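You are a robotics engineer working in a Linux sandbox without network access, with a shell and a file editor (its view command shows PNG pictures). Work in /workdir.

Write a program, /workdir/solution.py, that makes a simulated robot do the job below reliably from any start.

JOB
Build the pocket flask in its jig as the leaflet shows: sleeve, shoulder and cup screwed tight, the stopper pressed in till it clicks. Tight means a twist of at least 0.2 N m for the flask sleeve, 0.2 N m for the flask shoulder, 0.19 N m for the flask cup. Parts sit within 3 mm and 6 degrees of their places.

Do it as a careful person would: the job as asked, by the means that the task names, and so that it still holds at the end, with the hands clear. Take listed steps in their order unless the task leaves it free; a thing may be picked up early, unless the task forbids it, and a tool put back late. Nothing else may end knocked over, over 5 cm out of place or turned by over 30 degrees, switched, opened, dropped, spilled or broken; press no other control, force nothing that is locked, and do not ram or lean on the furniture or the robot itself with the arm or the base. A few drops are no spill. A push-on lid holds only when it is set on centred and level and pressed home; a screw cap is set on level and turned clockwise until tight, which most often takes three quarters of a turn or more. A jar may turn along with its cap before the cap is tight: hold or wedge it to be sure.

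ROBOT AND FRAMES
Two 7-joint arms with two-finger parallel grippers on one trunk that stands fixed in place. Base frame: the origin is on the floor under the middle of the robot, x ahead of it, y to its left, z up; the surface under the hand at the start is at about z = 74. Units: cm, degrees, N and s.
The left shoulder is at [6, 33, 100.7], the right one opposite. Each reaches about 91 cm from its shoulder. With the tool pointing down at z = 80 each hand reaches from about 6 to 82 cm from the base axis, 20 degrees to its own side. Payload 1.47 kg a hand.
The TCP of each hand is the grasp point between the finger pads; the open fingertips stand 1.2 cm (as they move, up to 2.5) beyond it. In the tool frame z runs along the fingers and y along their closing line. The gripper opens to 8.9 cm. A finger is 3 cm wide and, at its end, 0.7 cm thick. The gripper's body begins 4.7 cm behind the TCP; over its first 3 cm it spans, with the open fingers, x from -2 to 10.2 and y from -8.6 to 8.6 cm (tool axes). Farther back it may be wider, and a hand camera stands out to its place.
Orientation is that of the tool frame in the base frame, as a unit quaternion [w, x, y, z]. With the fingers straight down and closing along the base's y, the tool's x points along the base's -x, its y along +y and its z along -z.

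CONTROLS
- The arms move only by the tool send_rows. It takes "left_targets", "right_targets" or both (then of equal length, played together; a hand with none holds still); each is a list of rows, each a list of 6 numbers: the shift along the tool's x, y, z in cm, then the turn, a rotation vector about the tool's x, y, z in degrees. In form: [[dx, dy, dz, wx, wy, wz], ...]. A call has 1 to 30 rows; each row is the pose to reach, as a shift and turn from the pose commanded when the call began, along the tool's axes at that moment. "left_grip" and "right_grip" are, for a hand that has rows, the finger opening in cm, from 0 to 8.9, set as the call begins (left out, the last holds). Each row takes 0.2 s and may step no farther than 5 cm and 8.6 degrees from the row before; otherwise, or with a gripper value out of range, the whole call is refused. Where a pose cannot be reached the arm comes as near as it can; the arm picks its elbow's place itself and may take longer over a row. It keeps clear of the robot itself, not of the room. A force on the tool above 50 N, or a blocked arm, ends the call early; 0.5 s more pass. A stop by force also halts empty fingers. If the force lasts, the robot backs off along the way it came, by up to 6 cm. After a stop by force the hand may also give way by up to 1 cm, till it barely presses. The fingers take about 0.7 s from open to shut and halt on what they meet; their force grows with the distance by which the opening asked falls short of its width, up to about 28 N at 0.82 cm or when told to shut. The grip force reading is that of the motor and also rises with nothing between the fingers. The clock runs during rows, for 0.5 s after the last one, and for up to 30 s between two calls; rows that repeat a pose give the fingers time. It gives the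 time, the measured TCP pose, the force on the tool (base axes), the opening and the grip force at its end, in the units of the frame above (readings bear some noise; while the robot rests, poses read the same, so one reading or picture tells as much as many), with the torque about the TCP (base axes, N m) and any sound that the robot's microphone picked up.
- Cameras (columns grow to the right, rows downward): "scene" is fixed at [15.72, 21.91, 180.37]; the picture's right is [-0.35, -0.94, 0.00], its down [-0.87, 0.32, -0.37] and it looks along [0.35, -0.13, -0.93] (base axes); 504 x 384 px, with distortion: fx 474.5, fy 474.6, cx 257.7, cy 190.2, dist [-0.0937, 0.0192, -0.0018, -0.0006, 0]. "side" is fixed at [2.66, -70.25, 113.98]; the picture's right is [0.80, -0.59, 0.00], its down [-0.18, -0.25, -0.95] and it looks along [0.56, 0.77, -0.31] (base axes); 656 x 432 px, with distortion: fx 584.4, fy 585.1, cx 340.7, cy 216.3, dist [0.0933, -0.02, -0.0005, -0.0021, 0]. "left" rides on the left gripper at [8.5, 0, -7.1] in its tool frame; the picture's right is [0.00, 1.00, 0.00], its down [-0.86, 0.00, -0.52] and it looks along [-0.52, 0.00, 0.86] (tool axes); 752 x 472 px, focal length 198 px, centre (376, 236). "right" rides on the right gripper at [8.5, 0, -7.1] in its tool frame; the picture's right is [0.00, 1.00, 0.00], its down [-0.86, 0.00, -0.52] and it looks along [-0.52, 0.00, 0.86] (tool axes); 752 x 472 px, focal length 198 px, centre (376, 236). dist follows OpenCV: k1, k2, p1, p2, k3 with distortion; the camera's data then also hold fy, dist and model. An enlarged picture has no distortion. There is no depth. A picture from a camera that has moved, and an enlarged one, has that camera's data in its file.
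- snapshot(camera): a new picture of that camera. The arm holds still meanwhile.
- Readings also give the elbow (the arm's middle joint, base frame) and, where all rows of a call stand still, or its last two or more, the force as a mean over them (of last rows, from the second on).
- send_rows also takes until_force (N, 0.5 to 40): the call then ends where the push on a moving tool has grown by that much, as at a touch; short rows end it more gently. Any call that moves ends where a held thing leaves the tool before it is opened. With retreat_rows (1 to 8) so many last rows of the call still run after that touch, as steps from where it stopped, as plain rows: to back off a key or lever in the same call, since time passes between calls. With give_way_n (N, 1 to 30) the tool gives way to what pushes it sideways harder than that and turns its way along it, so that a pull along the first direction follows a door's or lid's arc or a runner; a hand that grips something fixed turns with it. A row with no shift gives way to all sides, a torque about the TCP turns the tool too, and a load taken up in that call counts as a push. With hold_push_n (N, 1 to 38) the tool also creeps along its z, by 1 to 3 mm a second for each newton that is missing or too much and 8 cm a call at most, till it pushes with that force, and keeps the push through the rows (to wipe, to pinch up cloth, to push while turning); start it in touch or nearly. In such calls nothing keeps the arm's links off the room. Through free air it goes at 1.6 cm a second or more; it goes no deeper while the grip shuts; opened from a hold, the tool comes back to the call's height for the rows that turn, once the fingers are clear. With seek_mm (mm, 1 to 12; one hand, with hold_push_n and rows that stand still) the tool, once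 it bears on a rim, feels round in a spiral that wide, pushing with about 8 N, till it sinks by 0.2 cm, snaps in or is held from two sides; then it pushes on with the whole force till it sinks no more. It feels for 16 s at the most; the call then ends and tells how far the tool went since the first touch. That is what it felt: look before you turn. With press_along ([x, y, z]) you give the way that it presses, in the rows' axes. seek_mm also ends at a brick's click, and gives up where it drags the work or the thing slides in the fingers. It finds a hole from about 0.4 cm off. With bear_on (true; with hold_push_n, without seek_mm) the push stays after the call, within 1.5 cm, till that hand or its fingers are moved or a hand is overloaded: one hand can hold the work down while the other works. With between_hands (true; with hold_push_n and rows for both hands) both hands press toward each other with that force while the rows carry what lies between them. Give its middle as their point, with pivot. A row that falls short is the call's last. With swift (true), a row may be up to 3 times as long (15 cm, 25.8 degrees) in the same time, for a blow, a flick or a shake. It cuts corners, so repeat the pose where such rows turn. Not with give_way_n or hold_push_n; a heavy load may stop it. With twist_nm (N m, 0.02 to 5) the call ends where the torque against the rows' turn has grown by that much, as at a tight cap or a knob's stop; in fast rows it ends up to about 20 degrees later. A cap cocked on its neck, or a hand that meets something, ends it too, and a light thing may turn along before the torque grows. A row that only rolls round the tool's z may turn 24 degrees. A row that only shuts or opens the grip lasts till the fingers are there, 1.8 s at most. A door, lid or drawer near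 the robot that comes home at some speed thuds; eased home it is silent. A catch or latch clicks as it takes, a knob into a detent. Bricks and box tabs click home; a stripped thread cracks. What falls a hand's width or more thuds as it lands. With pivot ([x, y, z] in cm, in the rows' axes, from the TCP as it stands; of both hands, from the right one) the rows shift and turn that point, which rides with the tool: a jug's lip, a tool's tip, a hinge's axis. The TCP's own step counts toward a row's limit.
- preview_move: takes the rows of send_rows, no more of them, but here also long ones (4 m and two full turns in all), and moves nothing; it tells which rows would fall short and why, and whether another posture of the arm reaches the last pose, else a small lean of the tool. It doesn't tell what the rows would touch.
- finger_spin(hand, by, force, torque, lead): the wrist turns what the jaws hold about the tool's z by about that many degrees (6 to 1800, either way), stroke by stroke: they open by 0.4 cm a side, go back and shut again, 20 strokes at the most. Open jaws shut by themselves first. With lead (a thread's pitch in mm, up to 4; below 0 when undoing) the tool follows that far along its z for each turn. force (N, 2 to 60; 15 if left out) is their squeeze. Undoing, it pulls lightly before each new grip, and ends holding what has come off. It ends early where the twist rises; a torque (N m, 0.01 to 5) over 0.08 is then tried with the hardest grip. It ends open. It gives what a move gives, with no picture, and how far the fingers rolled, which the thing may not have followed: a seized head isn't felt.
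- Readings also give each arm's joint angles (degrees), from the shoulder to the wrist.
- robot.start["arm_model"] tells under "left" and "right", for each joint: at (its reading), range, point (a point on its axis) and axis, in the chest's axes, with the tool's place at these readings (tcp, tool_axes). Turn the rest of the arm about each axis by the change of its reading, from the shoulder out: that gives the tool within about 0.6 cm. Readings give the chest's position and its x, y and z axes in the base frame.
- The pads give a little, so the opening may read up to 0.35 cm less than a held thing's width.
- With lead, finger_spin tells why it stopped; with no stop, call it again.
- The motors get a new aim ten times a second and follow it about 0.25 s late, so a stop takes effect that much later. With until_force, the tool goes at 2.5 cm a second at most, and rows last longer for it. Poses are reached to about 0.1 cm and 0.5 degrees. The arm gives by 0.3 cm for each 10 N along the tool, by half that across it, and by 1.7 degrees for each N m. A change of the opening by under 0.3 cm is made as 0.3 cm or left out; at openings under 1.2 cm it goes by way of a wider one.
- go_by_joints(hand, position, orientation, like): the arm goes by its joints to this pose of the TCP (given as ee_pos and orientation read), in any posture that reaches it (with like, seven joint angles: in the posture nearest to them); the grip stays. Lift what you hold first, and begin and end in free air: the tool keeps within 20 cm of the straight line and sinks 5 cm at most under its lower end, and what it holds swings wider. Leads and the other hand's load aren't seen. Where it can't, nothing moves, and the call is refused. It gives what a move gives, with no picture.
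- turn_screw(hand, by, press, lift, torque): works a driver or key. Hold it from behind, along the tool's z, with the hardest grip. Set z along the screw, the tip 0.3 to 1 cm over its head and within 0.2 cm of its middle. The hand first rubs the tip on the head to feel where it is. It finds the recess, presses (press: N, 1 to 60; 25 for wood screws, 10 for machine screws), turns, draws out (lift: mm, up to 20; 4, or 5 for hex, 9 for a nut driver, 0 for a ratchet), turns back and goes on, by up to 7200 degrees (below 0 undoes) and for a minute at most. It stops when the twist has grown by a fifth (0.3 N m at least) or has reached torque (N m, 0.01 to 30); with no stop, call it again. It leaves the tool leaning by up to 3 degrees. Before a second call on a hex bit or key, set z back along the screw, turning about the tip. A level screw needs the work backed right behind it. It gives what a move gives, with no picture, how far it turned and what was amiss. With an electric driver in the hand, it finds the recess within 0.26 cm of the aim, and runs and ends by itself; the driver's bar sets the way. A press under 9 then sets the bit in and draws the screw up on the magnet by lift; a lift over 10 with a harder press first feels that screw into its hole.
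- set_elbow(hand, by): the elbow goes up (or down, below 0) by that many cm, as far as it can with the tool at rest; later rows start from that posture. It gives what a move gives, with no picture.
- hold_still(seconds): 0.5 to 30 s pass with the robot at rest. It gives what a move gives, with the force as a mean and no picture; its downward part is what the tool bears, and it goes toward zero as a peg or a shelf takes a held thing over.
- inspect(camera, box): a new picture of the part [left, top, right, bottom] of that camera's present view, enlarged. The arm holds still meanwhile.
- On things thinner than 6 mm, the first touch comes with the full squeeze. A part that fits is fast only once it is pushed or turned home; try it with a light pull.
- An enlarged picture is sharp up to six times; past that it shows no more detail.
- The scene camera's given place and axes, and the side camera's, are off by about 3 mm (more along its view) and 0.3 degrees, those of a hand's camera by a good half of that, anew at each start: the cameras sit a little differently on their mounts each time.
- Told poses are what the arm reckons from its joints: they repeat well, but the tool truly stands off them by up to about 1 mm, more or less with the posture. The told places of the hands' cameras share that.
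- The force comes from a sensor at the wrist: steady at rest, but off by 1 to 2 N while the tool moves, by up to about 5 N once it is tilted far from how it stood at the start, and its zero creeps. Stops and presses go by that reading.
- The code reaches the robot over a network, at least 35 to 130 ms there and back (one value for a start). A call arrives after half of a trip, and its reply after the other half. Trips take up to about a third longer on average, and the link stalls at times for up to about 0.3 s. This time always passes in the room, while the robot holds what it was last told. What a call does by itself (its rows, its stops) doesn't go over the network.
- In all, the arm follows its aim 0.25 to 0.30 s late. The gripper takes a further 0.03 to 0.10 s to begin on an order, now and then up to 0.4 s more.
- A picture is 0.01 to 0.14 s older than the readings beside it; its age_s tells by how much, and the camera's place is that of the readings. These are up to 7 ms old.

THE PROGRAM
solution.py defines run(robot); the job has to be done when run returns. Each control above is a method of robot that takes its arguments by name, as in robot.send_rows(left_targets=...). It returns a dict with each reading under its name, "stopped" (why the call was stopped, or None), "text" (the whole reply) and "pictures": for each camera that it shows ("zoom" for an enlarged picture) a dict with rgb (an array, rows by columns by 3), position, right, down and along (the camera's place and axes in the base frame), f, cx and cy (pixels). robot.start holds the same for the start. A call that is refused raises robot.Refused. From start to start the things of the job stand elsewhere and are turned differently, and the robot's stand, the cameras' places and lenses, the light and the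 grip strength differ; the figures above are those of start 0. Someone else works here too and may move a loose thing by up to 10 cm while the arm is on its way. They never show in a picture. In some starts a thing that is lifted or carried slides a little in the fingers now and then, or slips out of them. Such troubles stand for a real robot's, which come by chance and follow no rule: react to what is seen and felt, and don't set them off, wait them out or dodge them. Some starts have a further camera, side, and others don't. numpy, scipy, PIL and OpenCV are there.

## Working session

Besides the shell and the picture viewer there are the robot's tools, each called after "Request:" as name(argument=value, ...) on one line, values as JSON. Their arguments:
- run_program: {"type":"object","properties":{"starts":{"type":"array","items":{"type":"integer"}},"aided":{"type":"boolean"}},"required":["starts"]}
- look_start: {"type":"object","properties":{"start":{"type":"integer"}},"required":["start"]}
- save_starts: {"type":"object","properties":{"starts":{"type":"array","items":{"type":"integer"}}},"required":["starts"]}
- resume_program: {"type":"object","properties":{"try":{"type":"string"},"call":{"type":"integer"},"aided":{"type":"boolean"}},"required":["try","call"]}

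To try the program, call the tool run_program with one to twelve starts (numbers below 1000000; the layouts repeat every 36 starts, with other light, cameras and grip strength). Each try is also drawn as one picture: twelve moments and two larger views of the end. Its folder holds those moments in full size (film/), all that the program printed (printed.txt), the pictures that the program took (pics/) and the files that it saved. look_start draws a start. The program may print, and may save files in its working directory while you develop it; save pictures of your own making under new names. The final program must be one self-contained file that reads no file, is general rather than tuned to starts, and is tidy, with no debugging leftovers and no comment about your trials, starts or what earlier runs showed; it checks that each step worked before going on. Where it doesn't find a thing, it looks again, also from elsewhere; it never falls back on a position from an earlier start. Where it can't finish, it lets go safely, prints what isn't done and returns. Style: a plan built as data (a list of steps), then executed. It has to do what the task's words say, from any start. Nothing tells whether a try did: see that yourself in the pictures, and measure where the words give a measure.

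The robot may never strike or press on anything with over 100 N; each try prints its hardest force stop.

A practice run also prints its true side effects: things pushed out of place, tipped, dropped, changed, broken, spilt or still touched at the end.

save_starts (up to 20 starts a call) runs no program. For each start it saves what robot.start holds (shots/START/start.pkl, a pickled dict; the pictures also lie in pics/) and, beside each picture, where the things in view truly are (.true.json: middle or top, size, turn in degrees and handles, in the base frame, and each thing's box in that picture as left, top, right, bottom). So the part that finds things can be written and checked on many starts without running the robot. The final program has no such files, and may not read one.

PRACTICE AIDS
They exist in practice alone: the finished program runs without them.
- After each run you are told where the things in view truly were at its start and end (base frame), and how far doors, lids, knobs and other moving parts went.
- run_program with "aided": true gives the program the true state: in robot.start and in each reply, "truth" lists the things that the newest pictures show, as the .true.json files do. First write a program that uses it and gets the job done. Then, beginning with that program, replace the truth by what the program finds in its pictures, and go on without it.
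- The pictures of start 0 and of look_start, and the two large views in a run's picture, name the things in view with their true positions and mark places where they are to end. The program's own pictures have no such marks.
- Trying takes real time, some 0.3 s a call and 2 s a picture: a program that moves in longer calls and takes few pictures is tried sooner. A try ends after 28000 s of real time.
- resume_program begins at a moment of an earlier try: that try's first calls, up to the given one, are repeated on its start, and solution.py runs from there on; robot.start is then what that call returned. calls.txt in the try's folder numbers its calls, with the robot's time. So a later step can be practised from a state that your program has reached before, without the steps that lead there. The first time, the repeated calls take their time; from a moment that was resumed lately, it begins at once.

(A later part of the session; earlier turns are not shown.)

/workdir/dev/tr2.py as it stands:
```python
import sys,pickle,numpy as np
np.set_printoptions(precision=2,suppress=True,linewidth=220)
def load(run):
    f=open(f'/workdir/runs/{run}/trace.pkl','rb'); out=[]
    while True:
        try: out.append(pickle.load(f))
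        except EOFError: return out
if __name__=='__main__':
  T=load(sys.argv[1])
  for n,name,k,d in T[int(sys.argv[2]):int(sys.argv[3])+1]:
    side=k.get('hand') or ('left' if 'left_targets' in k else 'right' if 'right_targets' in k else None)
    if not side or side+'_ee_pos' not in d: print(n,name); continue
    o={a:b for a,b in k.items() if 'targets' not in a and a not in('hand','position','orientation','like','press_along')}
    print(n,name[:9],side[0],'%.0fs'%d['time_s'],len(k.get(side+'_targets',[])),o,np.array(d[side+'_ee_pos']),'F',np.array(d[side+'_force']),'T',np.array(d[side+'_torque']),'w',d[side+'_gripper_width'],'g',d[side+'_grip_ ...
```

```bash
cd /workdir && cat src/h_work.py
```

```text
# ---------------------------------------------------------------- the work

PITCH = 3.5                 # of the threads, mm
LEAST_TWIST = 0.3           # what has to do if the fingers slip before a part's own twist is reached
TRIES = 10
COAX_LEANS = (25, 18, 12, 6, 0)
SETBACKS = (Trouble, LookupError, ValueError)           # the last two: a thing or a way that was counted on is missing


class Builder:
    def __init__(self, robot):
        self.robot = robot
        self.arms = [Arm(robot, "left"), Arm(robot, "right")]
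        self.bench = Bench()
        self.trusted = False    # whether the loose parts are thought to be where the bench has them
        self.surveys = 0
        self.built = []         # the parts that are home
        self.holder = None      # the arm that holds a part
        self.load = None        # that part's step
        self.grasp = None       # its pose in the tool frame
        self.handled = set()    # the parts that have been lifted, and so may have fallen
        self.stray = None       # the part last handled, which may have got onto the jig unseen

    @property
    def jig(self):
        return self.bench.things[JIG]

    @property
    def held(self):
        return self.holder.pose @ self.grasp

    def stack(self, without=None):
        return [(shape, self.bench.things[shape]) for shape in [JIG] + self.built if shape is not without]

    # -------- getting about

    def balls(self, arm, opening):
        """The hand and what it holds."""
        hand = hand_balls(round(opening, 1))
        return np.r_[hand, load_balls(self.load.part, self.grasp)] if arm is self.holder else hand

    def travel(self, arm, goal, opening=None):
        """Goes up, across and down by feel to a stance, no higher over the things between than it takes."""
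        balls = self.balls(arm, max(opening or 0, arm.opening))

        def room(stances, doubt=0):
            return self.bench.room([stance.pose for stance in stances], balls, doubt=doubt).min()

        start, goal, routes = arm.stance, arm.unwound(goal), []
        limit = max(STRETCH - 1, *(np.linalg.norm(arm.posture(end.pose)[0]) for end in (start, goal)))
        at_ends = min(1.5, room([start, goal]) - 0.1)
        between = min(1.5, room([start.at_height(125), goal.at_height(125)]) - 0.1)
        for height in start.p[2] + np.arange(0, 45, 1.5):
            stops = [start.at_height(height), goal.at_height(max(height, goal.p[2]))]
            if max(abs(start.tilt), abs(goal.tilt)) > 20 and abs(goal.yaw - start.yaw) > 30:
                stops[1:1] = [Stance(stop.p, stop.yaw) for stop in stops]   # it turns with the fingers down
            up, across, down = ([arm.drawn_in(stance, limit) for stance in leg] for leg in
                                (arm.line(stops[0]), arm.line(*stops[1:], start=stops[0]), arm.line(goal, start=stops[-1])))
            lack = max(at_ends - room(up + down), 0) + max(between - room(across, doubt=2 if arm is self.holder else 10), 0)
            routes.append((lack, up + across, down if height > goal.p[2] + 0.1 else []))
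            if not lack or height > 120:
                break
        lack, over, down = min(routes, key=lambda route: route[0])
        arm.follow(over, opening, ease=True, **({"until_force": 5} if lack else {}))
        arm.follow(down, until_force=5)

    def rest(self, arm):
        """Where a hand waits: up and to its own side."""
        return Stance(np.array([46, max(arm.sign * self.bench.middle + 33, 27) * arm.sign, 103.0]), 180 - 90 * arm.sign)

    def park(self, arm):
        if np.linalg.norm(arm.pose.p - self.rest(arm).p) > 1:
            self.travel(arm, self.rest(arm))
            if abs(arm.read("joint angles")[2]) > 60:
                arm.take_posture(ELBOW_UP)

    def go(self, arm, stance, opening):
        """Brings one hand to a stance, with the other one out of its way."""
        for other in self.arms:
            if other is not arm:
                self.park(other)
        self.travel(arm, stance, opening)

    # -------- looking round

    def view(self, point, side=None):
        """Brings a hand's camera over a point, if it can from the given side; returns that arm."""
        cost, arm, stance = easiest_view(self.bench, self.arms, point, side)
        if cost >= NEVER:
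            raise Trouble("no hand gets there to look")
        self.go(arm, stance, 8.9)
        return arm

    def look_round(self):
        """Pictures of the whole bench from above, half of them by each hand, from other places each time."""
        shift, pictures = (0, 3, -3)[self.surveys % 3], []
        if not self.surveys:
            for arm in self.arms:
                arm.take_posture(ELBOW_UP, self.rest(arm).pose)
        self.surveys += 1
        for arm, (outer, inner) in zip(self.arms, ((28, 4), (-26, 0))):
            for x, y, yaw in [(x, outer, 90) for x in (42, 54, 66)] + [(x, inner, 70) for x in (66, 54, 42)]:
                stance = Stance(np.array([x + shift, y - arm.sign * abs(shift), 101.0]), 180 + yaw * arm.sign, 31)
                self.go(arm, arm.drawn_in(stance, STRETCH - 1), 8.9)
                pictures.append(arm.look())
        return pictures

    def survey(self, wanted):
        """Finds the loose parts, and looks closer at the wanted one and at the liner, whose glass is hard to make out."""
        known = {shape: pose for shape, pose in self.bench.things.items() if shape in FIXTURES + self.built}
        self.trusted = False
        benches = [replace(bench, shunned=self.bench.shunned) for bench in read_bench(self.look_round(), known, wanted)]
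        self.bench, self.arms[0].outermost = benches[0], benches[0].wall - 13.5
        liner = {} if LINER in known or wanted is LINER else {LINER: self.look_closer(LINER)}
        for bench in benches:
            self.bench = bench.having(liner)
            with suppress(Trouble):
                self.look_closer(wanted)
                self.trusted, self.stray = True, None
                return
        raise Unseen(wanted)

    def look_closer(self, part):
        """Makes out how a part lies, if need be from a second side; returns its pose."""
        pose, side = self.bench.things.get(part), None
        for _ in range(2 if pose else 0):
            arm = self.view(np.r_[part.spot(pose)[:2], part.top(pose)], side)
            if self.sight_loose(arm, part, any_way=True):
                return self.bench.things[part]
            side = arm.pose.R[:, 1]
        raise Unseen(part)

    def sight_sleeve(self):
        """Tells the sleeve's top from its bottom by the thread that shows inside."""
        pose = self.bench.things[SLEEVE]
        ends = [(easiest_view(self.bench, self.arms, end([0, 0, SLEEVE.height]), end.axis if lies(end) else None), end)
                for end in (pose, SLEEVE.flipped(pose)) if end.axis[2] > -0.7]
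        for (cost, arm, stance), end in sorted(ends, key=lambda entry: entry[0][0]):
            if cost >= NEVER:
                break
            self.go(arm, stance, 8.9)
            picture = arm.look(end([0, 0, SLEEVE.height]), 5)
            guess, _ = search(picture, SLEEVE_END, end, grid((X, 2.4, 0.12), (Y, 2.4, 0.12)), grid((Z, 6, 2)), 0.12)
            fit = refine([picture], SLEEVE_END, guess, [X, Y, 0.1 * Z], [3 * Z])
            _, thread = search(picture, SLEEVE_THREAD, fit.pose, grid((fit.pose.axis, 0.3, 0.02)), step=0.05)
            self.note("end", round(cost, 1), round(fit.match, 2), round(thread, 2))
            if fit.match > 0.48 and abs(thread - 0.3) > 0.05:
                self.bench.things[SLEEVE] = fit.pose if thread > 0.3 else SLEEVE.flipped(fit.pose)
                return
        raise Unseen(SLEEVE)

    def calibrate(self, arm):
        """Looks at the jig from two opposite sides, which tells its place and how the camera sits."""
        fits, axes = [], []
        for side in (90, 270):
            stance = Stance(self.jig([0, 0, 11]), heading(self.jig.p - arm.shoulder) + side)
            self.go(arm, arm.drawn_in(stance, STRETCH - 1), 7)
            picture = arm.look(self.jig([0, 0, 2]), 5)
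            guess, _ = search(picture, JIG, self.jig, grid((X, 1.0, 0.1), (Y, 1.0, 0.1)), span(6, 2)[:, None] * Z)
            fits.append(refine([picture], JIG, guess, [X, Y, Z], [3 * Z]))
            axes.append(picture.tool.R)
        if min(fit.match for fit in fits) < 0.6:
            del self.bench.things[JIG]
            raise Trouble("the jig does not show clearly")
        answer = np.linalg.lstsq(np.vstack([np.c_[X, Y, -R] for R in axes]),
                                 np.concatenate([fit.pose.p - BENCH * Z for fit in fits]), rcond=None)[0]
        arm.mount = arm.mount + answer[2:]
        arm.axis = np.r_[answer[:2], BENCH]
        self.bench.things[JIG] = Pose(arm.axis, fits[-1].pose.R)

    # -------- taking a part

    def sight_loose(self, arm, part, any_way=False):
        """Measures a part's place from close by, with any_way also its tilt; tells whether it showed."""
        pose = self.bench.things[part]
        picture = arm.look(part.middle(pose), np.hypot(part.radius, part.height / 2) + 1.5 + any_way)
        others = self.bench.near(part.middle(pose), without=part)
        if part.long and lies(pose):
            fit = find_lying(picture, part, pose, part is not SLEEVE, others)
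        elif not part.long and part is not RING and (any_way or part in self.handled or not self.bench.stands(part)):
            fit = find_fallen(picture, part, part.spot(pose), others)
        else:
            guess, _ = search(picture, part, pose, grid((X, 1.2, 0.1), (Y, 1.2, 0.1)), grid((Z, 6 * (part is RING), 2)),
                              others=others)
            fit = refine([picture], part, guess, [X, Y], [3 * Z], others)
            if fit.match < 0.55:
                fit = find_askew(picture, part, pose, others)
        self.note("loose", part.name, part.middle(fit.pose), fit.pose.axis, round(fit.match, 2))
        if fit.match < (0.45 if part is LINER else 0.55) or part.middle(fit.pose)[1] > self.bench.wall - 1.2:
            return False
        ends_alike = part is SPRING and fit.pose.axis @ pose.axis < -0.5
        self.bench.things[part] = part.flipped(fit.pose) if ends_alike else fit.pose
        return True

    def shun(self, part, stance, why):
        """Notes that the part could not be taken from this stance, and that it has to be found anew."""
        self.bench.shunned += (stance,)
        self.stray = part if self.bench.on_jig(part) else None
        del self.bench.things[part]
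        return Trouble(why)

    def pick(self, way):
        """Takes a part, after a close look at it, and lifts it."""
        step, arm, part, pose = way.step, way.arm, way.step.part, self.bench.things[way.step.part]
        top, yaw, on_jig = part.top(pose), way.pick_yaw, self.bench.on_jig(part)
        self.note("way", part.name, way.arm.side, np.array([way.cost, way.lean, way.pick_yaw, way.put_yaw]), way.goal.p)
        self.go(arm, step.stance(pose, yaw, way.lean).at_height(top + 4.5), step.width + 1.6)
        if not on_jig:
            if not self.sight_loose(arm, part):
                raise Unseen(part)
            if angle_between(self.bench.things[part].axis, pose.axis) > 30:
                raise Trouble("it lies otherwise than it seemed to")
            pose = self.bench.things[part]
        stance = step.stance(pose, yaw + wrap(heading(pose.axis) - yaw, 180) * lies(pose), way.lean)
        arm.move(stance.at_height(top + 3))
        if arm.feel(stance.p, force=4, step=0.45) and arm.pose.p[2] > stance.p[2] + 0.2:
            raise self.shun(part, stance, "the fingers met something beside it")
        self.grasp = arm.pose.inverse @ pose
        self.grasp = self.grasp.shifted(-(self.grasp([0, 0, step.hold])[1] + step.offset) * Y)
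        arm.grip(step.width - step.squeeze)
        self.note("grip", arm.opening, arm.read("grip_force"), arm.force)
        if abs(arm.opening - step.width) > 0.4 and not step.soft:
            arm.grip(step.width + 1.2)
            raise self.shun(part, stance, "the fingers do not hold it as meant")
        if on_jig and step.twist:
            arm.call("finger_spin", by=-720, force=25, lead=-PITCH)
        self.lift(arm, step)

    def lift(self, arm, step):
        self.holder, self.load, self.stray, arm.heard = arm, step, step.part, ""
        self.handled.add(step.part)
        del self.bench.things[step.part]
        arm.move(arm.stance.shifted(3 * Z), step=1.0)

    def sight_held(self):
        """Measures how the part sits in the fingers, in which it may have slid."""
        arm, step, pose = self.holder, self.load, self.held
        part = step.part.all_round if step.fallen else step.part
        picture = arm.look(part.middle(pose), np.hypot(part.radius, part.height / 2) + 1)
        across = arm.pose.R[:, 1]
        ahead = np.cross(across, pose.axis)
        squash = np.eye(3) - np.outer(across, across) * step.soft * (1 - (arm.opening + 0.05) / step.width)
        pose = Pose(pose.p, squash @ pose.R)
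        turns = [3 * pose.axis] * (step.way_round is not None)
        fit = refine([picture], part, pose, [0.05 * ahead, 0.1 * across, 0.02 * pose.axis], turns)
        if fit.match < 0.7:
            guess, _ = search(picture, part, pose.shifted(-0.4 * pose.axis), grid((ahead, 1.0, 0.1), (pose.axis, 1.2, 0.1)),
                              span(18, 3)[:, None] * across)
            slid = refine([picture], part, guess, [ahead, 0.1 * across, pose.axis], [5 * across] + turns)
            fit = slid if slid.match > max(0.5, fit.match + 0.15) else fit
        if fit.match < 0.35:
            raise Trouble("it does not show between the fingers")
        pose = Pose(fit.pose.p, Rotation.from_matrix(np.linalg.solve(squash, fit.pose.R)).as_matrix())
        self.grasp = arm.pose.inverse @ (find_facing(picture, part, pose) if part in (FOOT, RING) else pose)

    def let_go(self):
        """Opens the fingers and draws them clear of the part."""
        arm, step, pose = self.holder, self.load, self.held
        if step.soft:
            arm.grip(step.width + 0.02)     # it springs back and slides down between the fingers
        arm.grip(step.width + 1.2)
        self.holder, self.bench.things[step.part] = None, pose
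        if abs(arm.stance.tilt) > 35:
            arm.move(arm.stance.shifted(2 * Z - 4 * arm.aim.axis), step=2)
        else:
            arm.move(arm.drawn_in(arm.stance.at_height(step.part.top(pose) + 4.5), STRETCH + 0.3), step=1.5)

    def level(self, place, turn_by=0.0):
        """The stance in which the held part stands upright at this place."""
        now = self.holder.stance
        lean = np.degrees(np.arcsin(self.held.axis @ turn(now.yaw * Z) @ -X))
        stance = Stance(np.zeros(3), now.yaw + turn_by, now.tilt + lean)
        return stance.shifted(place - stance.pose.R @ self.grasp.p)

    def put_down(self, way):
        """Sets the held part down on the bench at the way's goal."""
< truncated lines 277-297 >
...nch, part, steps, plan_way)
        if not other:
            return way
        self.carry(choose_way(self.bench, self.arms, other, spots_beside(self.bench, self.arms, other.part, 4)))
        return plan_way(self.bench)

    def set_right(self, steps):
        """Stands the first step's part up if it lies on its side or on its head."""
        part = steps[0].part
        step = replace(steps[0], wall=0.0, soft=part in (CUSHION, SEAL), fallen=not part.long)
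        if part is SLEEVE:
            self.sight_sleeve()
        for moves_left in range(4, -1, -1):
            if self.bench.stands(part):
                return
            way = moves_left and self.with_room(part, steps, lambda bench: way_to_right(bench, self.arms, step))
            if not way or not way.arm:
                raise Trouble("it cannot be stood up")
            self.carry(way)
            if part.flat and lies(way.goal):    # it topples over its lower edge
                self.bench.things[part] = resting(part, part.spot(way.goal) - 0.8 * part.radius * unit(way.goal.axis * [1, 1, 0]))
            if step.fallen:
                self.look_closer(part)

    def bring_within_reach(self, steps):
        """Moves the next part aside if it is hard to take, and before a tall one goes on, all that it would hinder."""
        for k, step in enumerate(steps if steps[0].part.long else steps[:1]):
            if self.bench.stands(step.part):
                self.carry(self.with_room(step.part, steps, lambda bench: way_in_time(bench, self.arms, step, steps[:k])))

    # -------- fitting a part

    def sight_mark(self):
        """Where the holding hand's camera, standing as it does, sees the axis that the part has to go on."""
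        arm, mark = self.holder, self.load.mark
        pose = Pose(np.r_[arm.axis[:2], self.bench.things[mark].p[2]], self.bench.things[mark].R)
        picture = arm.look(pose([0, 0, mark.height]), mark.radius + 1)
        others = self.stack(mark) + [(self.load.part, self.held)]
        guess, _ = search(picture, mark, pose, grid((X, 0.25, 0.05), (Y, 0.25, 0.05)), step=0.05, others=others)
        fit = refine([picture], mark, guess, [0.2 * X, 0.2 * Y], others=others, reach=0.08)
        return (fit.pose.p if fit.match > 0.45 else arm.axis)[:2]

    def lower(self, axis, lowest, force):
        """Lets the held part down along the axis until it meets this force or is at the lowest height."""
        arm = self.holder
        for height in [*np.arange(self.held.p[2] - 4, lowest + 1.5, -4.0), lowest]:
            if arm.feel(np.r_[axis, height] - arm.pose.R @ self.grasp.p, force, step=0.2 if height == lowest else 0.3):
                return

    def hover(self, place):
        """Brings a soft part, which cannot feel its way, to the very place where it is to be let go."""
        self.lower(place[:2], place[2], force=3)
        for _ in range(6):
            miss = self.held.p - place
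            self.note("hover", miss)
            if np.hypot(*miss[:2]) < 0.04 and abs(miss[2]) < 0.08:
                return
            self.holder.feel(self.holder.pose.p - miss / 2)     # the arm overshoots such small steps
        if np.linalg.norm(self.held.p - place) > 0.25:
            raise Trouble("the hand does not get it over its seat")

    def seat(self, way):
        """Brings the held part over the jig and lowers it onto its seat, feeling for the way in if it bears on a rim."""
        step, arm, part = way.step, way.arm, way.step.part
        top, rest = self.bench.top, BENCH + step.seat + step.early
        overs = [arm.drawn_in(aside(step.stance(Pose(np.r_[arm.axis[:2], top + rise]), way.put_yaw, way.lean)), STRETCH)
                 for rise in np.arange(1.7, 14)]
        room = self.bench.room([over.pose for over in overs], self.balls(arm, arm.opening))
        for _ in range(3):
            self.travel(arm, overs[np.minimum(room, 1).argmax()])
            self.sight_held()
            axis = self.sight_mark()
            facing = heading(self.held.R[:, 0])
            turn_by = (wrap(heading(self.jig.R[:, 0]) - facing, 60) if part is FOOT
                       else 0 if step.way_round is None else wrap(step.way_round - facing))
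            stance = self.level(np.r_[axis, top + 0.6], turn_by)
            arm.move(stance.at_height(max(stance.p[2] + 1.1, arm.aim.p[2])), stance, step=1.5)
            if step.soft:
                return self.hover(np.r_[axis, rest])
            lowest = rest if part is SPRING else rest - 0.4
            self.lower(axis, lowest, force=3)
            self.note("put", self.held.p - arm.axis, arm.force)
            if self.held.p[2] > rest + 0.2:
                self.lower(axis, lowest, force=9)
                self.note("firm", self.held.p - arm.axis, arm.force)
            if self.held.p[2] > rest + 0.25:
                arm.bear(8, rows=5, seek_mm=3)
                self.note("seek", self.held.p - arm.axis, arm.force, arm.reading["stopped"])
            if self.held.p[2] < rest + 0.3:
                return
            arm.move(arm.stance.shifted((top + 1.7 - self.held.p[2]) * Z), step=1.0)
        raise Trouble("it does not go down to its seat")

    def press(self):
        arm = self.holder
        for force in (24, 30, 36):
            arm.bear(force, rows=10)
            self.note("press", force, self.held.p - arm.axis, arm.force, arm.heard)
            if "click" in arm.heard or "snap" in arm.heard:
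                return
        self.let_go()
        raise Trouble("it does not click")

    def coax(self, step):
        """Draws a soft ring that hangs askew over its neck, slowly, with a corner of the shut fingers in its hole."""
        pose = self.bench.things[step.part]
        hole, uphill = (pose([0, 0, step.part.height]) - self.jig.p) * [1, 1, 0], turn(heading(-pose.axis) * Z) @ X
        stances, extra = [], []
        for lean, slant, side in product(COAX_LEANS, (0, 20, -20), (1, -1)):
            corner = self.jig([0, 0, step.seat + np.interp(lean, [0, 12], [0.95, 0.7])])
            stance = Stance(corner, heading(side * uphill) + slant, side * lean)
            stances.append(stance.shifted(stance.pose.R @ [1.5 * side, 0, -tip_reach(0)]))
            extra.append((25 - lean) / 8 + abs(slant) / 30)
        cost, arm, stance = easiest(self.bench, self.arms, stances, 0, self.bench.stack, np.array(extra))
        stance = stance.shifted(arm.axis - self.jig.p)
        self.note("coax", arm.side, round(cost, 1), stance.tilt, hole)
        self.go(arm, arm.drawn_in(stance.shifted(hole + 0.3 * uphill + 3 * Z), STRETCH + 0.3), 0)
        for way, pace in ((hole + 0.3 * uphill, 0.3), (0.3 * uphill, 0.05), (1.2 * uphill, 0.05)):
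            arm.feel(stance.p + way, force=4, step=pace)
            self.note("drag", arm.pose.p - stance.p, arm.force)
        arm.move(arm.drawn_in(arm.stance.shifted(3 * Z), STRETCH + 0.3), step=1.0)

    def grip_anew(self, step):
        """Lets go of the part on the jig and sets the open fingers upright round it; returns the arm that does so."""
        self.let_go()
        rest, opening = (step.seat + step.early) * Z, step.width + 1.6
        stances = [step.stance(Pose(self.jig.p + rest), yaw, 0) for yaw in range(0, 360, 10)]
        _, arm, stance = easiest(self.bench, self.arms, stances, opening, self.bench.stack)
        stance = stance.shifted(arm.axis - self.jig.p)
        self.go(arm, arm.drawn_in(stance.at_height(self.bench.top + 3), STRETCH + 0.3), opening)
        arm.feel(stance.p, force=4, step=0.45)
        self.holder, self.grasp = arm, arm.pose.inverse @ Pose(arm.axis + rest)
        return arm

    def screw(self, step):
        """Turns the part until it is tight, with a fresh, upright grip if the hand leans."""
        arm, rolled = self.grip_anew(step) if abs(self.holder.stance.tilt) > 2.5 else self.holder, 0
        for twist in (step.twist, step.twist, LEAST_TWIST, LEAST_TWIST):
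            arm.call("finger_spin", by=720, force=25, torque=twist, lead=PITCH)
            rolled += arm.reading["fingers rolled"]
            self.note("spin", self.held.p - arm.axis, rolled, arm.reading["stopped"], arm.force, arm.reading.get("heard"))
            if "twist" in str(arm.reading["stopped"]) and rolled > 400:
                return
        self.let_go()
        raise Trouble("it does not screw down")

    def sight_on_jig(self, step, enough, arm=None):
        """Fits the part on the jig, from several sides until the match is enough; the arm, if given, stands ready to look."""
        part, others, best = step.part, self.stack(), Fit(self.jig, 0.0)
        for side in [None] * bool(arm) + [Y, -Y]:
            if side is not None:
                arm = self.view(self.jig([0, 0, max(step.seat + part.height, self.bench.top - BENCH)]), side)
            home = Pose(arm.axis + step.seat * Z, turn((step.way_round or 0) * Z))
            picture = arm.look(home([0, 0, part.height]), part.radius + 2 + 0.6 * step.soft)
            shifts = grid((X, 0.3, 0.05), (Y, 0.3, 0.05), (Z, 0.45, 0.15)) + 0.3 * Z
            guess, _ = search(picture, part, home, shifts, step=0.05, others=others)
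            if part is RING:
                guess = find_facing(picture, part, guess, others)
            fit = refine([picture], part, guess, [X, Y, Z], [5 * X, 5 * Y, 3 * Z], others)
            if step.soft:
                fit = max(fit, find_hanging(picture, part, home, others), key=lambda fit: fit.match)
            elif fit.match < 0.75:
                askew = find_askew(picture, part, Pose(home.p + 0.6 * Z, guess.R), others)
                fit = askew if askew.match > fit.match + 0.1 else fit
            off = part.middle(fit.pose) - part.middle(home)
            self.note("check", off, round(angle_between(fit.pose.axis, Z), 1), round(heading(fit.pose.R[:, 0]), 1), round(fit.match, 2))
            if fit.match > best.match and off[2] > -0.3:
                best = Fit(Pose(self.jig([0, 0, step.seat]) + off, fit.pose.R), fit.match)
            if best.match > enough:
                break
        return best

    def check(self, step, arm=None):
        """Makes sure by eye that the part is home; if not, notes where on the jig it lies."""
        home, enough = Pose(self.jig([0, 0, step.seat]), turn((step.way_round or 0) * Z)), 0.7 if step.soft else 0.6
        fit = self.sight_on_jig(step, enough, arm)
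        self.peek(step, "after")
        off, turned = fit.pose.p - home.p, step.way_round and wrap(heading(fit.pose.R[:, 0]) - step.way_round)
        if fit.match > enough:
            self.bench.things[step.part] = step.as_found(fit.pose)
            if max(off[2] / 0.27, np.hypot(*off[:2]) / 0.35, angle_between(fit.pose.axis, Z) / 4.5, abs(turned or 0) / 2.5) > step.slack:
                raise Trouble("it sits askew")
        elif not (step.twist or step.pressed):      # those were felt to be home
            del self.bench.things[step.part]
            raise Trouble("it does not show on the jig")
        self.bench.things[step.part] = home

    # -------- the steps

    def fit(self, steps):
        """One try at the first of these steps, from wherever its part is now."""
        step = steps[0]
        if step.soft and self.bench.on_jig(step.part):
            self.coax(step)
            return self.check(step)
        if self.bench.on_jig(step.part) and not (step.twist or step.pressed):
            with suppress(Trouble):     # from another side it may prove to be home after all
                return self.check(step)
        if not self.bench.on_jig(step.part):
            if not self.trusted or step.part not in self.bench.things:
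                self.survey(step.part)
            for arm in self.arms[::-1]:
                if arm.axis is None:
                    self.calibrate(arm)
            self.set_right(steps)
            self.bring_within_reach(steps)
        way = way_home(self.bench, self.arms, step)
        if not way.arm:
            raise Trouble("there is no way to take it")
        self.pick(way)
        self.seat(way)
        if step.pressed:
            self.press()
        if step.twist:
            self.screw(step)
        arm = self.holder
        self.let_go()
        self.check(step, arm)

    def free_hands(self):
        """Sets down what a hand still holds."""
        arm, step = self.holder, self.load
        if arm and (step.soft or arm.opening > step.width - 0.6):
            self.put_down(way_back(self.bench, arm, step, self.held))
        self.holder = None

    def recover(self, step):
        """After a trouble: frees the hands and finds the part, plainly on the jig, else on the bench, else dimly on the jig."""
        self.free_hands()
        if self.bench.on_jig(step.part):
            return
        fit = self.sight_on_jig(step, 0.78) if self.stray is step.part else Fit(None, 0.0)
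        if fit.match <= 0.78:
            try:
                return self.survey(step.part)
            except Trouble:
                if fit.match < 0.6:
                    raise
        self.bench.things[step.part] = step.as_found(fit.pose)

    def build(self, plan):
        """Works through the plan; returns the steps that could not be done."""
        for k, step in enumerate(plan):
            for attempt in range(TRIES):
                try:
                    if attempt:
                        self.recover(step)
                    self.fit(plan[k:])
                    self.built.append(step.part)
                    print(f"{step.part.name}: done")
                    break
                except SETBACKS as trouble:
                    print(f"{step.part.name}: {trouble}")
                    self.note("TROUBLE", step.part.name, trouble)
            else:
                return plan[k:]
        return []

    def stand_back(self):
        """Leaves the hands empty and clear of the work."""
        for _ in range(2):
            with suppress(*SETBACKS):
                self.free_hands()
                for arm in self.arms:
                    self.park(arm)


PLAN = [
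    Step(FOOT, JIG, seat=1.2, hold=1.1, sure=(-22, 0)),
    Step(SPRING, FOOT, seat=2.8, hold=1.0, early=0.65, slack=2.2, sure=(-8, 8)),
    Step(CUSHION, FOOT, seat=4.0, hold=1.1, wall=0.75),
    Step(LINER, CUSHION, seat=4.85, hold=8.0),
    Step(SPACER, LINER, seat=14.7, hold=0.2),
    Step(SLEEVE, JIG, seat=3.4, hold=11.0, early=0.55, twist=0.5),
    Step(SEAL, SPACER, seat=16.75, hold=0.2, early=0.7, soft=True, sure=(-15, 15)),
    Step(SHOULDER, SLEEVE, seat=16.1, hold=0.85, early=0.55, twist=0.5),
    Step(RING, SHOULDER, seat=17.9, hold=0.1, way_round=-89),
    Step(STOPPER, SHOULDER, seat=18.9, hold=1.4, early=0.1, pressed=True),
    Step(BEAKER, RING, seat=19.45, hold=1.0),
    Step(CUP, RING, seat=18.5, hold=0.9, early=0.55, twist=0.4),
]


def run(robot):
    builder = Builder(robot)
    left = builder.build(PLAN)
    builder.stand_back()
    print("Not done: " + ", ".join(step.part.name for step in left) if left else "The flask is built.")
```

```bash
cd /workdir && for d in runs/040_*; do echo $d; grep -E "coax|drag|TRUTH after neck|MISPL" $d/log.txt | cut -c1-140 | head -12; done
```

```text
runs/040_start257
 [204 516s] MISPLACE 0.41
 [215 529s] TRUTH after neck seal [56.5, 4.7, 91.3] 26.0 tilt 46 [89.2, 93.4]
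 [215 529s] coax left 3.1 0 [-0.085  1.379  0.   ]
 [219 548s] drag [-0.007  0.982  0.02 ] [-0.07  0.19 -0.08]
 [220 554s] drag [ 0.043 -0.218  0.05 ] [ 0.13  0.5  -0.1 ]
 [221 559s] drag [ 0.153 -1.258 -0.09 ] [ 0.16  0.34 -0.11]
 [225 563s] TRUTH after neck seal [56.5, 4.4, 91.4] 25.0 tilt 19 [90.2, 92.7]
 [225 563s] coax left 3.1 0 [0.007 0.697 0.   ]
 [228 573s] drag [ 0.108  0.406 -0.04 ] [ 0.18  0.33 -0.1 ]
 [229 577s] drag [ 0.078 -0.304 -0.01 ] [ 0.17  0.39 -0.44]
 [230 581s] drag [ 0.168 -1.114  0.02 ] [0.04 0.64 0.  ]
 [234 585s] TRUTH after neck seal [56.5, 4.4, 91.4] 27.0 tilt 20 [90.2, 92.7]
runs/040_start261
 [228 555s] MISPLACE 0.13
 [234 562s] TRUTH after neck seal [56.4, 4.1, 91.5] -174.0 tilt 13 [90.5, 92.5]
 [234 562s] coax left 3.1 0 [-0.205  0.265  0.   ]
 [238 577s] drag [ 0.032  0.054 -0.01 ] [-0.65  0.3   0.02]
 [239 580s] drag [ 0.162 -0.206  0.01 ] [-0.68  0.46  0.22]
 [240 584s] drag [ 0.882 -0.856 -0.   ] [-0.74  0.63  0.31]
 [244 592s] TRUTH after neck seal [56.6, 4.0, 91.2] -174.0 tilt 0 [90.8, 91.7]
runs/040_start276
 [197 530s] MISPLACE 0.17
 [203 536s] TRUTH after neck seal [66.4, -5.7, 91.5] -54.0 tilt 15 [90.5, 92.5]
 [203 536s] coax right 3.1 0 [-0.211  0.464  0.   ]
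 [205 546s] drag [-0.101  0.193 -0.01 ] [ 0.49  0.   -0.92]
 [206 549s] drag [ 0.139 -0.217  0.03 ] [ 0.8   0.26 -0.38]
 [207 554s] drag [ 0.599 -1.087 -0.04 ] [ 0.43  0.12 -0.6 ]
 [211 559s] TRUTH after neck seal [66.5, -6.0, 91.2] -53.0 tilt 0 [90.8, 91.7]
runs/040_start278
 [267 670s] MISPLACE 0.36
 [279 684s] TRUTH after neck seal [61.6, 3.3, 91.3] 95.0 tilt 33 [89.8, 92.8]
 [279 684s] coax left 3.1 0 [ 0.128 -1.199  0.   ]
 [281 694s] drag [ 0.128 -0.901  0.02 ] [ 0.25 -0.17 -0.15]
 [282 700s] drag [0.038 0.339 0.02 ] [-0.01 -0.56  0.06]
 [283 704s] drag [-0.012  1.159 -0.08 ] [ 0.01 -0.49 -0.11]
 [287 713s] TRUTH after neck seal [61.6, 4.0, 91.2] 93.0 tilt 0 [90.8, 91.7]
runs/040_start282
 [198 514s] MISPLACE 0.26
 [210 527s] TRUTH after neck seal [56.8, 14.0, 91.5] -142.0 tilt 18 [90.3, 92.6]
 [210 527s] coax left 3.1 0 [0.618 0.094 0.   ]
 [212 535s] drag [0.308 0.075 0.01 ] [ 0.13 -0.32 -0.16]
 [213 539s] drag [-0.272 -0.085 -0.01 ] [ 0.56  0.27 -0.19]
 [214 544s] drag [-1.142 -0.295  0.03 ] [ 0.07 -0.04 -0.22]
 [218 550s] TRUTH after neck seal [56.5, 14.0, 91.2] -143.0 tilt 0 [90.8, 91.7]
runs/040_start283
 [190 488s] MISPLACE 0.25
 [196 494s] TRUTH after neck seal [57.0, -5.7, 91.4] 176.0 tilt 25 [89.9, 92.9]
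 [196 494s] coax left 3.1 0 [0.798 0.525 0.   ]
 [200 513s] drag [ 0.583  0.332 -0.06 ] [-0.03 -0.04 -0.93]
 [201 518s] drag [-0.227 -0.168 -0.02 ] [ 0.03 -0.1  -0.76]
 [202 523s] drag [-1.017 -0.748  0.05 ] [ 0.13  0.2  -0.8 ]
 [206 528s] TRUTH after neck seal [56.4, -5.9, 91.5] -180.0 tilt 11 [90.5, 92.4]
 [206 528s] coax left 3.1 0 [-0.309  0.255  0.   ]
 [209 540s] drag [-0.019  0.097  0.06 ] [-0.19 -0.11 -0.74]
 [210 542s] drag [ 0.281 -0.043 -0.   ] [-0.56  0.12 -0.39]
 [211 547s] drag [ 1.101 -0.573 -0.   ] [-0.26 -0.13 -0.73]
 [215 554s] TRUTH after neck seal [56.5, -6.0, 91.2] 180.0 tilt 0 [90.8, 91.7]
runs/040_start288
 [205 524s] MISPLACE 0.48
 [217 538s] TRUTH after neck seal [56.2, 8.4, 91.3] -15.0 tilt 35 [89.7, 93.0]
 [217 538s] coax left 3.1 0 [-0.614 -1.087  0.   ]
 [221 556s] drag [-0.44  -0.856  0.01 ] [-0.56 -0.44 -0.22]
 [222 562s] drag [0.07  0.264 0.04 ] [-0.74 -0.52 -0.01]
 [223 567s] drag [ 0.57   1.054 -0.03 ] [-0.8  -0.76  0.01]
 [228 578s] TRUTH after neck seal [56.5, 9.0, 91.2] -11.0 tilt 0 [90.8, 91.7]
runs/040_start292
 [285 739s] MISPLACE 0.25
 [291 745s] TRUTH after neck seal [51.9, -0.5, 91.3] -26.0 tilt 41 [89.5, 93.2]
 [291 745s] coax left 3.1 0 [0.766 0.979 0.   ]
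 [295 764s] drag [0.593 0.735 0.01 ] [-0.16 -0.26 -0.29]
 [296 770s] drag [-0.197 -0.235 -0.   ] [ 0.27 -0.05 -0.14]
 [297 774s] drag [-0.757 -0.865 -0.01 ] [ 0.14 -0.19 -0.45]
 [301 779s] TRUTH after neck seal [51.5, -1.0, 91.2] -21.0 tilt 0 [90.8, 91.7]
runs/040_start306
 [222 554s] MISPLACE 0.3
 [228 561s] TRUTH after neck seal [66.6, 3.6, 91.4] -170.0 tilt 23 [90.2, 92.6]
 [228 561s] coax left 3.6 0 [ 0.151 -0.735  0.   ]
 [232 577s] drag [ 0.129 -0.442 -0.02 ] [ 0.22 -0.49 -0.51]
 [233 581s] drag [-0.061  0.298  0.03 ] [ 0.4  -0.59 -0.45]
 [234 586s] drag [-0.141  1.188 -0.03 ] [ 0.26 -0.56 -0.3 ]
 [238 594s] TRUTH after neck seal [66.5, 3.9, 91.2] -170.0 tilt 0 [90.8, 91.7]
runs/040_start320
 [260 657s] MISPLACE 0.3
 [272 670s] TRUTH after neck seal [56.0, 4.2, 91.4] -100.0 tilt 22 [90.1, 92.7]
 [272 670s] coax left 3.1 0 [-0.804  0.258  0.   ]
 [277 690s] drag [-0.543  0.123  0.03 ] [ 0.21 -1.19  0.11]
 [278 694s] drag [ 0.267 -0.137 -0.   ] [ 0.06 -1.08  0.1 ]
 [279 699s] drag [ 1.117 -0.547 -0.   ] [-0.09 -1.13  0.09]
 [283 706s] TRUTH after neck seal [56.5, 3.9, 91.2] -103.0 tilt 0 [90.8, 91.7]
runs/040_start322
 [229 578s] MISPLACE 0.33
 [237 587s] TRUTH after neck seal [56.2, -1.7, 91.3] 115.0 tilt 32 [89.6, 93.1]
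 [237 587s] coax left 3.1 0 [-0.5  -1.12  0.  ]
 [241 604s] drag [-0.419 -0.853 -0.02 ] [-0.05  0.63  0.  ]
 [242 610s] drag [ 0.181  0.247 -0.03 ] [-0.01  0.43 -0.16]
 [243 615s] drag [0.601 1.057 0.03 ] [-0.08  0.03 -0.15]
 [248 626s] TRUTH after neck seal [56.5, -1.1, 91.2] 103.0 tilt 0 [90.8, 91.7]
runs/040_start323
 [253 690s] MISPLACE 0.1
 [262 701s] TRUTH after neck seal [51.5, 4.0, 91.2] 106.0 tilt 0 [90.8, 91.7]
```

```bash
cd /workdir && grep -nE "^(SEAL|LINER|SPACER|SLEEVE)" -A3 src/b_shapes.py | cut -c1-220; grep -n "def tip_reach" -A8 src/*.py; ls runs/040_start257 runs/040_start257/pics | head -40; sed -n 95,160p runs/040_start257/log.txt | grep -vE "drag|check|TRUTH|coax" | cut -c1-200 | head
```

```text
155:LINER = Shape(
156-    "glass liner", (143, 144, 148),
157-    section=[(0, 0), (1.9, 0), (2.26, 0.7), (2.26, 9.77), (1.48, 10.8), (1.48, 12.36), (1.33, 12.5), (1.27, 12.5),
158-             (1.12, 12.36), (1.12, 9), (0, 9)],
--
161:SPACER = Shape(
162-    "spacer ring", (166, 166, 156),
163-    section=[(2.27, 0), (2.62, 0), (2.62, 0.85), (2.445, 1.2), (1.8, 1.2), (1.8, 0.75)],
164-    rims=[(2.445, 1.2), (1.8, 1.2), (2.62, 0.85), (2.62, 0)], under=[(2.27, 0)])
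165:SLEEVE = Shape(
166-    "flask sleeve", TEAL,
167-    section=[(2.8, 0), (2.92, 0), (2.92, 13.3), (2.885, 13.4), (2.67, 13.4), (2.67, 0.3)],
168-    rims=[(2.885, 13.4), (2.67, 13.4), (2.92, 0.05), (2.8, 0)], walls=[((2.92, 0), (2.92, 13.3))])
169:SLEEVE_END = Shape("sleeve's end", TEAL, SLEEVE.section, rims=[(2.9, 13.38)], walls=[((2.92, 9), (2.92, 13.3))])
170:SLEEVE_THREAD = Shape("thread in the sleeve's top", TEAL, SLEEVE.section, rims=[(2.62, 12.8)])
171:SEAL = Shape(
172-    "neck seal", WHITE,
173-    section=[(1.55, 0), (1.85, 0), (1.85, 0.8), (1.75, 0.9), (1.08, 0.9), (1.08, 0.6), (1.55, 0.6)],
174-    rims=[(1.85, 0.8), (1.75, 0.9), (1.08, 0.9), (1.85, 0.05)], under=[(1.8, 0), (1.53, 0.1), (1.08, 0.62)])
src/c_fit.py:8:def tip_reach(opening):
src/c_fit.py-9-    """How far the fingertips stand beyond the TCP."""
src/c_fit.py-10-    return float(np.interp(opening, [2, 3, 4, 5, 6, 7, 8, 8.9], [2.54, 2.52, 2.44, 2.32, 2.15, 1.93, 1.63, 1.26]))
src/c_fit.py-11-
src/c_fit.py-12-
src/c_fit.py-13-def hand_boxes(opening):
src/c_fit.py-14-    """The gripper as boxes (low corner, high corner) in the tool frame, without the camera."""
src/c_fit.py-15-    y, tip = opening / 2, tip_reach(opening)
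src/c_fit.py-16-    finger = [((-1.5, y, tip - 4.2), (1.5, y + 0.7, tip)),
runs/040_start257:
calls.txt
film
film.png
k001_038_glass_liner_sight_loose.pkl
k002_044_jig_calibrate.pkl
k003_047_jig_calibrate.pkl
k004_052_jig_calibrate.pkl
k005_055_jig_calibrate.pkl
k006_059_flask_foot_sight_loose.pkl
k007_066_flask_foot_sight_held.pkl
k008_067_jig_sight_mark.pkl
k009_072_flask_foot_sight_on_jig.pkl
k010_078_foot_spring_sight_loose.pkl
k011_085_foot_spring_sight_held.pkl
k012_086_flask_foot_sight_mark.pkl
k013_091_foot_spring_sight_on_jig.pkl
k014_095_liner_cushion_sight_loose.pkl
k015_101_liner_cushion_sight_held.pkl
k016_102_flask_foot_sight_mark.pkl
k017_108_liner_cushion_sight_on_jig.pkl
k018_113_glass_liner_sight_loose.pkl
k019_119_glass_liner_sight_held.pkl
k020_119_glass_liner_sight_held.pkl
k021_120_liner_cushion_sight_mark.pkl
k022_125_glass_liner_sight_on_jig.pkl
k023_130_spacer_ring_sight_loose.pkl
k024_136_spacer_ring_sight_held.pkl
k025_137_glass_liner_sight_mark.pkl
k026_142_spacer_ring_sight_on_jig.pkl
k027_146_sleeves_end_sight_sleeve.pkl
k028_155_flask_sleeve_sight_held.pkl
k029_155_flask_sleeve_sight_held.pkl
k030_168_flask_sleeve_sight_held.pkl
k031_168_flask_sleeve_sight_held.pkl
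k032_175_flask_sleeve_sight_loose.pkl
k033_181_flask_sleeve_sight_held.pkl
k034_181_flask_sleeve_sight_held.pkl
k035_182_jig_sight_mark.pkl
k036_191_flask_sleeve_sight_on_jig.pkl
 [207 521s] hover [-0.033  0.033 -0.057]
 [208 522s] hover [-0.033  0.053  0.023]
 [209 523s] hover [ 0.047 -0.077  0.043]
 [210 524s] hover [-0.003  0.013  0.043]
    fit k040_214_neck_seal_sight_on_jig moved [ 0.016 -0.01  -0.016] tilt 1.6 yaw -0.0 match 0.42
 [215 529s] TROUBLE neck seal it sits askew
    fit k041_224_neck_seal_sight_on_jig moved [ 0.048 -0.04  -0.048] tilt 3.6 yaw 0.1 match 0.46
 [225 563s] TROUBLE neck seal it sits askew
    fit k042_233_neck_seal_sight_on_jig moved [0.015 0.006 0.045] tilt 2.4 yaw -0.0 match 0.48
 [234 585s] TROUBLE neck seal it sits askew
```

```bash
cd /workdir && cat dev/e8.py dev/hooks.py dev/spy.py dev/res2.py dev/x5.py | cut -c1-220
```

```text
_read=read_bench
def read_bench(pics,known,wanted):
    keep('survey%03d'%_spy[0].n,pics,dict(_spy[0].truth)); bs=_read(pics,known,wanted); b=bs[0]; J=b.things[JIG].p
    log('SURVEY',J[:2],'wall %.1f rack %.1f leaflet %.1f'%(b.wall-J[1],b.rack-J[1],b.leaflet-J[0]),wanted.name,*[wanted.middle(x.things[wanted]).round(1) for x in bs])
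    log('   ',*['%s%s%s'%(S.name.split()[-1][:5],S.middle(p).round(1),'' if p.axis[2]>.7 else p.axis.round(1)) for S,p in b.things.items() if S in PARTS and S not in known])
    return bs
_run=run
def run(robot):
    _spy[0]=Spy(robot); _run(_spy[0]); log('END')
from PIL import Image
_refine=refine; _kept=[0]; _spy=[None]
def refine(pictures,shape,pose,slides,pivots=(),others=(),reach=0.14):
    f=_refine(pictures,shape,pose,slides,pivots,others,reach)
    import sys; who=sys._getframe(1).f_code.co_name
    if _spy[0] is not None and who!='_quiet' and not who.startswith(('find','<','survey','verify','closely')):
        pic=pictures[0]; _kept[0]+=1; nm='k%03d_%03d_%s_%s'%(_kept[0],_spy[0].n,shape.name.replace(' ','_').replace("'",''),who)
        log('    fit',nm,'moved',f.pose.p-pose.p,'tilt %.1f yaw %.1f match %.2f'%(angle_between(f.pose.axis,pose.axis),heading(f.pose.R[:,0]),f.match))
        N=[(a.name,b.p,b.R) for a,b in [(shape,f.pose)]+list(others)]
        pickle.dump((pic.rgb if not getattr(pic,'_saved',None) else pic._saved,{k:(v if k!='tool' else (v.p,v.R)) for k,v in pic.__dict__.items() if k not in('rgb','_slopes')},N),open(nm+'.pkl','wb'))
        if not getattr(pic,'_saved',None): pic._saved=nm+'.pkl'
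    return f
def _note(s,*a): log(' [%d %.0fs]'%(s.robot.n,max(x.reading['time_s'] for x in s.arms)),*a)
Builder.note=_note
def _peek(s,step,tag):
    if not s.robot.truth: return
    S=step.part; c=s.jig([0,0,step.seat+S.height/2]); rad=max(4,S.height/2+2)
    sc=s.robot.start['pictures'].get('side')
    if sc is None: s.robot.snapshot(camera='scene')
    else:
        d=c-sc['position']; z=d@sc['along']; x=d@sc['right']/z; y=d@sc['down']/z; r2=x*x+y*y; k=1+sc['dist'][0]*r2+sc['dist'][1]*r2*r2
        u=sc['cx']+sc['f']*x*k; v=sc['cy']+sc['f']*y*k; hh=max(36,sc['f']*rad/z); W,H=sc['rgb'].shape[1::-1]; hw=hh*W/H
        u=np.clip(u,hw,W-hw); v=np.clip(v,hh,H-hh)
        z=s.robot.inspect(camera='side',box=[int(u-hw),int(v-hh),int(u+hw),int(v+hh)])['pictures']['zoom']
        Image.fromarray(z['rgb']).save('side_%03d_%s_%s.png'%(s.robot.n,S.name.split()[-1],tag))
    t=s.robot.truth[S.name if S is not LINER else 'slim glass liner']
    s.note('TRUTH',tag,S.name,t['centre'],t['yaw'],'tilt',t['tilt'],t['foot_top_z'])
Builder.peek=_peek
def tpose(S,t):
    c=np.array(t['centre'])
    if S is RING: return Pose(np.r_[c[:2]+[0,1.05],75.95],turn(t['yaw']*Z))
    if t['tilt']>45:
        R=turn((t['yaw']+90*(S is LINER))*Z)@turn(90*Y); return Pose(np.r_[c[:2],74+S.radius]-R[:,2]*S.height/2,R)
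    return Pose(np.r_[c[:2],t['foot_top_z'][0]],turn((t['yaw']+30*(S is FOOT))*Z))
def true_bench(T,J=None):
    T['glass liner']=T['slim glass liner']
    if J is None: J=np.r_[np.array(T['carrying ring']['centre'][:2])+[-6.05,24.6],74]
    th={JIG:Pose(J),STAND:Pose(J+[5,16.3,0])}
    for st in PLAN: th[st.part]=tpose(st.part,T[st.part.name])
    m=np.ones(CELLS.shape[:2],np.uint8); d=CELLS-J
    for x0,x1,y0,y1 in((-5.7,5.7,-5.7,5.7),(1,9,12.3,20.3),(2,10,-30,-12),(21,60,-10,32)): m[(d[...,0]>x0)&(d[...,0]<x1)&(d[...,1]>y0)&(d[...,1]<y1)]=0
    f=(ndimage.distance_transform_edt(m)*CELL).astype(np.float32)
    return Bench(th,J[1]+54,J[1]-49,J[0]+21,J[0]-24,f)
def keep(name,pics,extra=None):
    pickle.dump(([{k:(v if k!='tool' else (v.p,v.R)) for k,v in p.__dict__.items() if k!='_slopes'} for p in pics],extra),open(name+'.pkl','wb'))
import pickle, time
np.set_printoptions(precision=3,suppress=True,linewidth=220)
def log(*a):
    with open('log.txt','a') as f: print(*a,file=f)
class Spy:
    def __init__(s,robot):
        s._r=robot; s.Refused=robot.Refused; s.start=robot.start; s.n=0; s.k=0; s.truth={}
        s._keep('start',{},robot.start)
    def _keep(s,name,k,r):
        d={a:b for a,b in r.items() if a!='pictures'}
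        d['pictures']={c:{a:b for a,b in p.items() if a!='rgb'} for c,p in r.get('pictures',{}).items()}
        for t in r.get('truth') or []: s.truth[t['name']]=t
        with open('trace.pkl','ab') as f: pickle.dump((s.n,name,k,d),f)
    def __getattr__(s,name):
        def call(**k):
            r=getattr(s._r,name)(**k); s.n+=1; s._keep(name,k,r); return r
        return call
# usage: res2.py RUN CALL -> preamble that lets a resumed program build a Builder as it was
import sys,glob,pickle,numpy as np
from tr2 import load
run,call=sys.argv[1],int(sys.argv[2]); T=load(run)
truth={}
for n,name,k,d in T[:call+1]:
    for t in d.get('truth') or []: truth[t['name']]={a:t[a] for a in('centre','yaw','tilt','foot_top_z')}
fs=sorted(glob.glob(f'/workdir/runs/{run}/k*jig_calibrate.pkl'))[:4]; cal={}
for side,pair in(('right',fs[:2]),('left',fs[2:])):
    A=[];b=[]
    for f in pair:
        _,pic,N=pickle.load(open(f,'rb')); A.append(np.c_[[1,0,0],[0,1,0],-pic['tool'][1]]); b.append(N[0][1]-[0,0,74]); R=N[0][2]
    x=np.linalg.lstsq(np.vstack(A),np.concatenate(b),rcond=None)[0]; cal[side]=x.round(4).tolist()
print('ARM_MODEL=%r\nTRUTH=%r\nCAL=%r'%(T[0][3]['arm_model'],truth,cal))
print('''
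def resumed(robot,built):
    r=_spy[0]=Spy(robot); r.start=dict(robot.start); r.start['arm_model']=ARM_MODEL; r.start.setdefault('pictures',{})
    s=Builder(r); J=np.r_[CAL['left'][:2],74]; s.bench=true_bench(dict(TRUTH),J); s.trusted=True; s.surveys=1
    s.arms[0].outermost=s.bench.wall-13.5
    for a in s.arms: a.axis=np.r_[CAL[a.side][:2],74]; a.mount=CAMERA_AT+CAL[a.side][2:]
    for st in PLAN[:built]: s.bench.things[st.part]=Pose(J+st.seat*Z); s.built.append(st.part)
    return s
def tru(s,name,tag=''):
    s.robot.snapshot(camera='scene'); t=s.robot.truth[name]; s.note('T',tag,(np.array(t['centre'])-s.jig.p).round(1),'tilt',t['tilt']); return t
''')

def run(robot):
    s=resumed(robot,6); step=PLAN[6]; t=tru(s,'neck seal','start')
    for k in range(4):
        fit=s.sight_on_jig(step,0.7); s.bench.things[SEAL]=fit.pose
        s.coax(step); t=tru(s,'neck seal','coaxed')
        if t['tilt']<3: break
```

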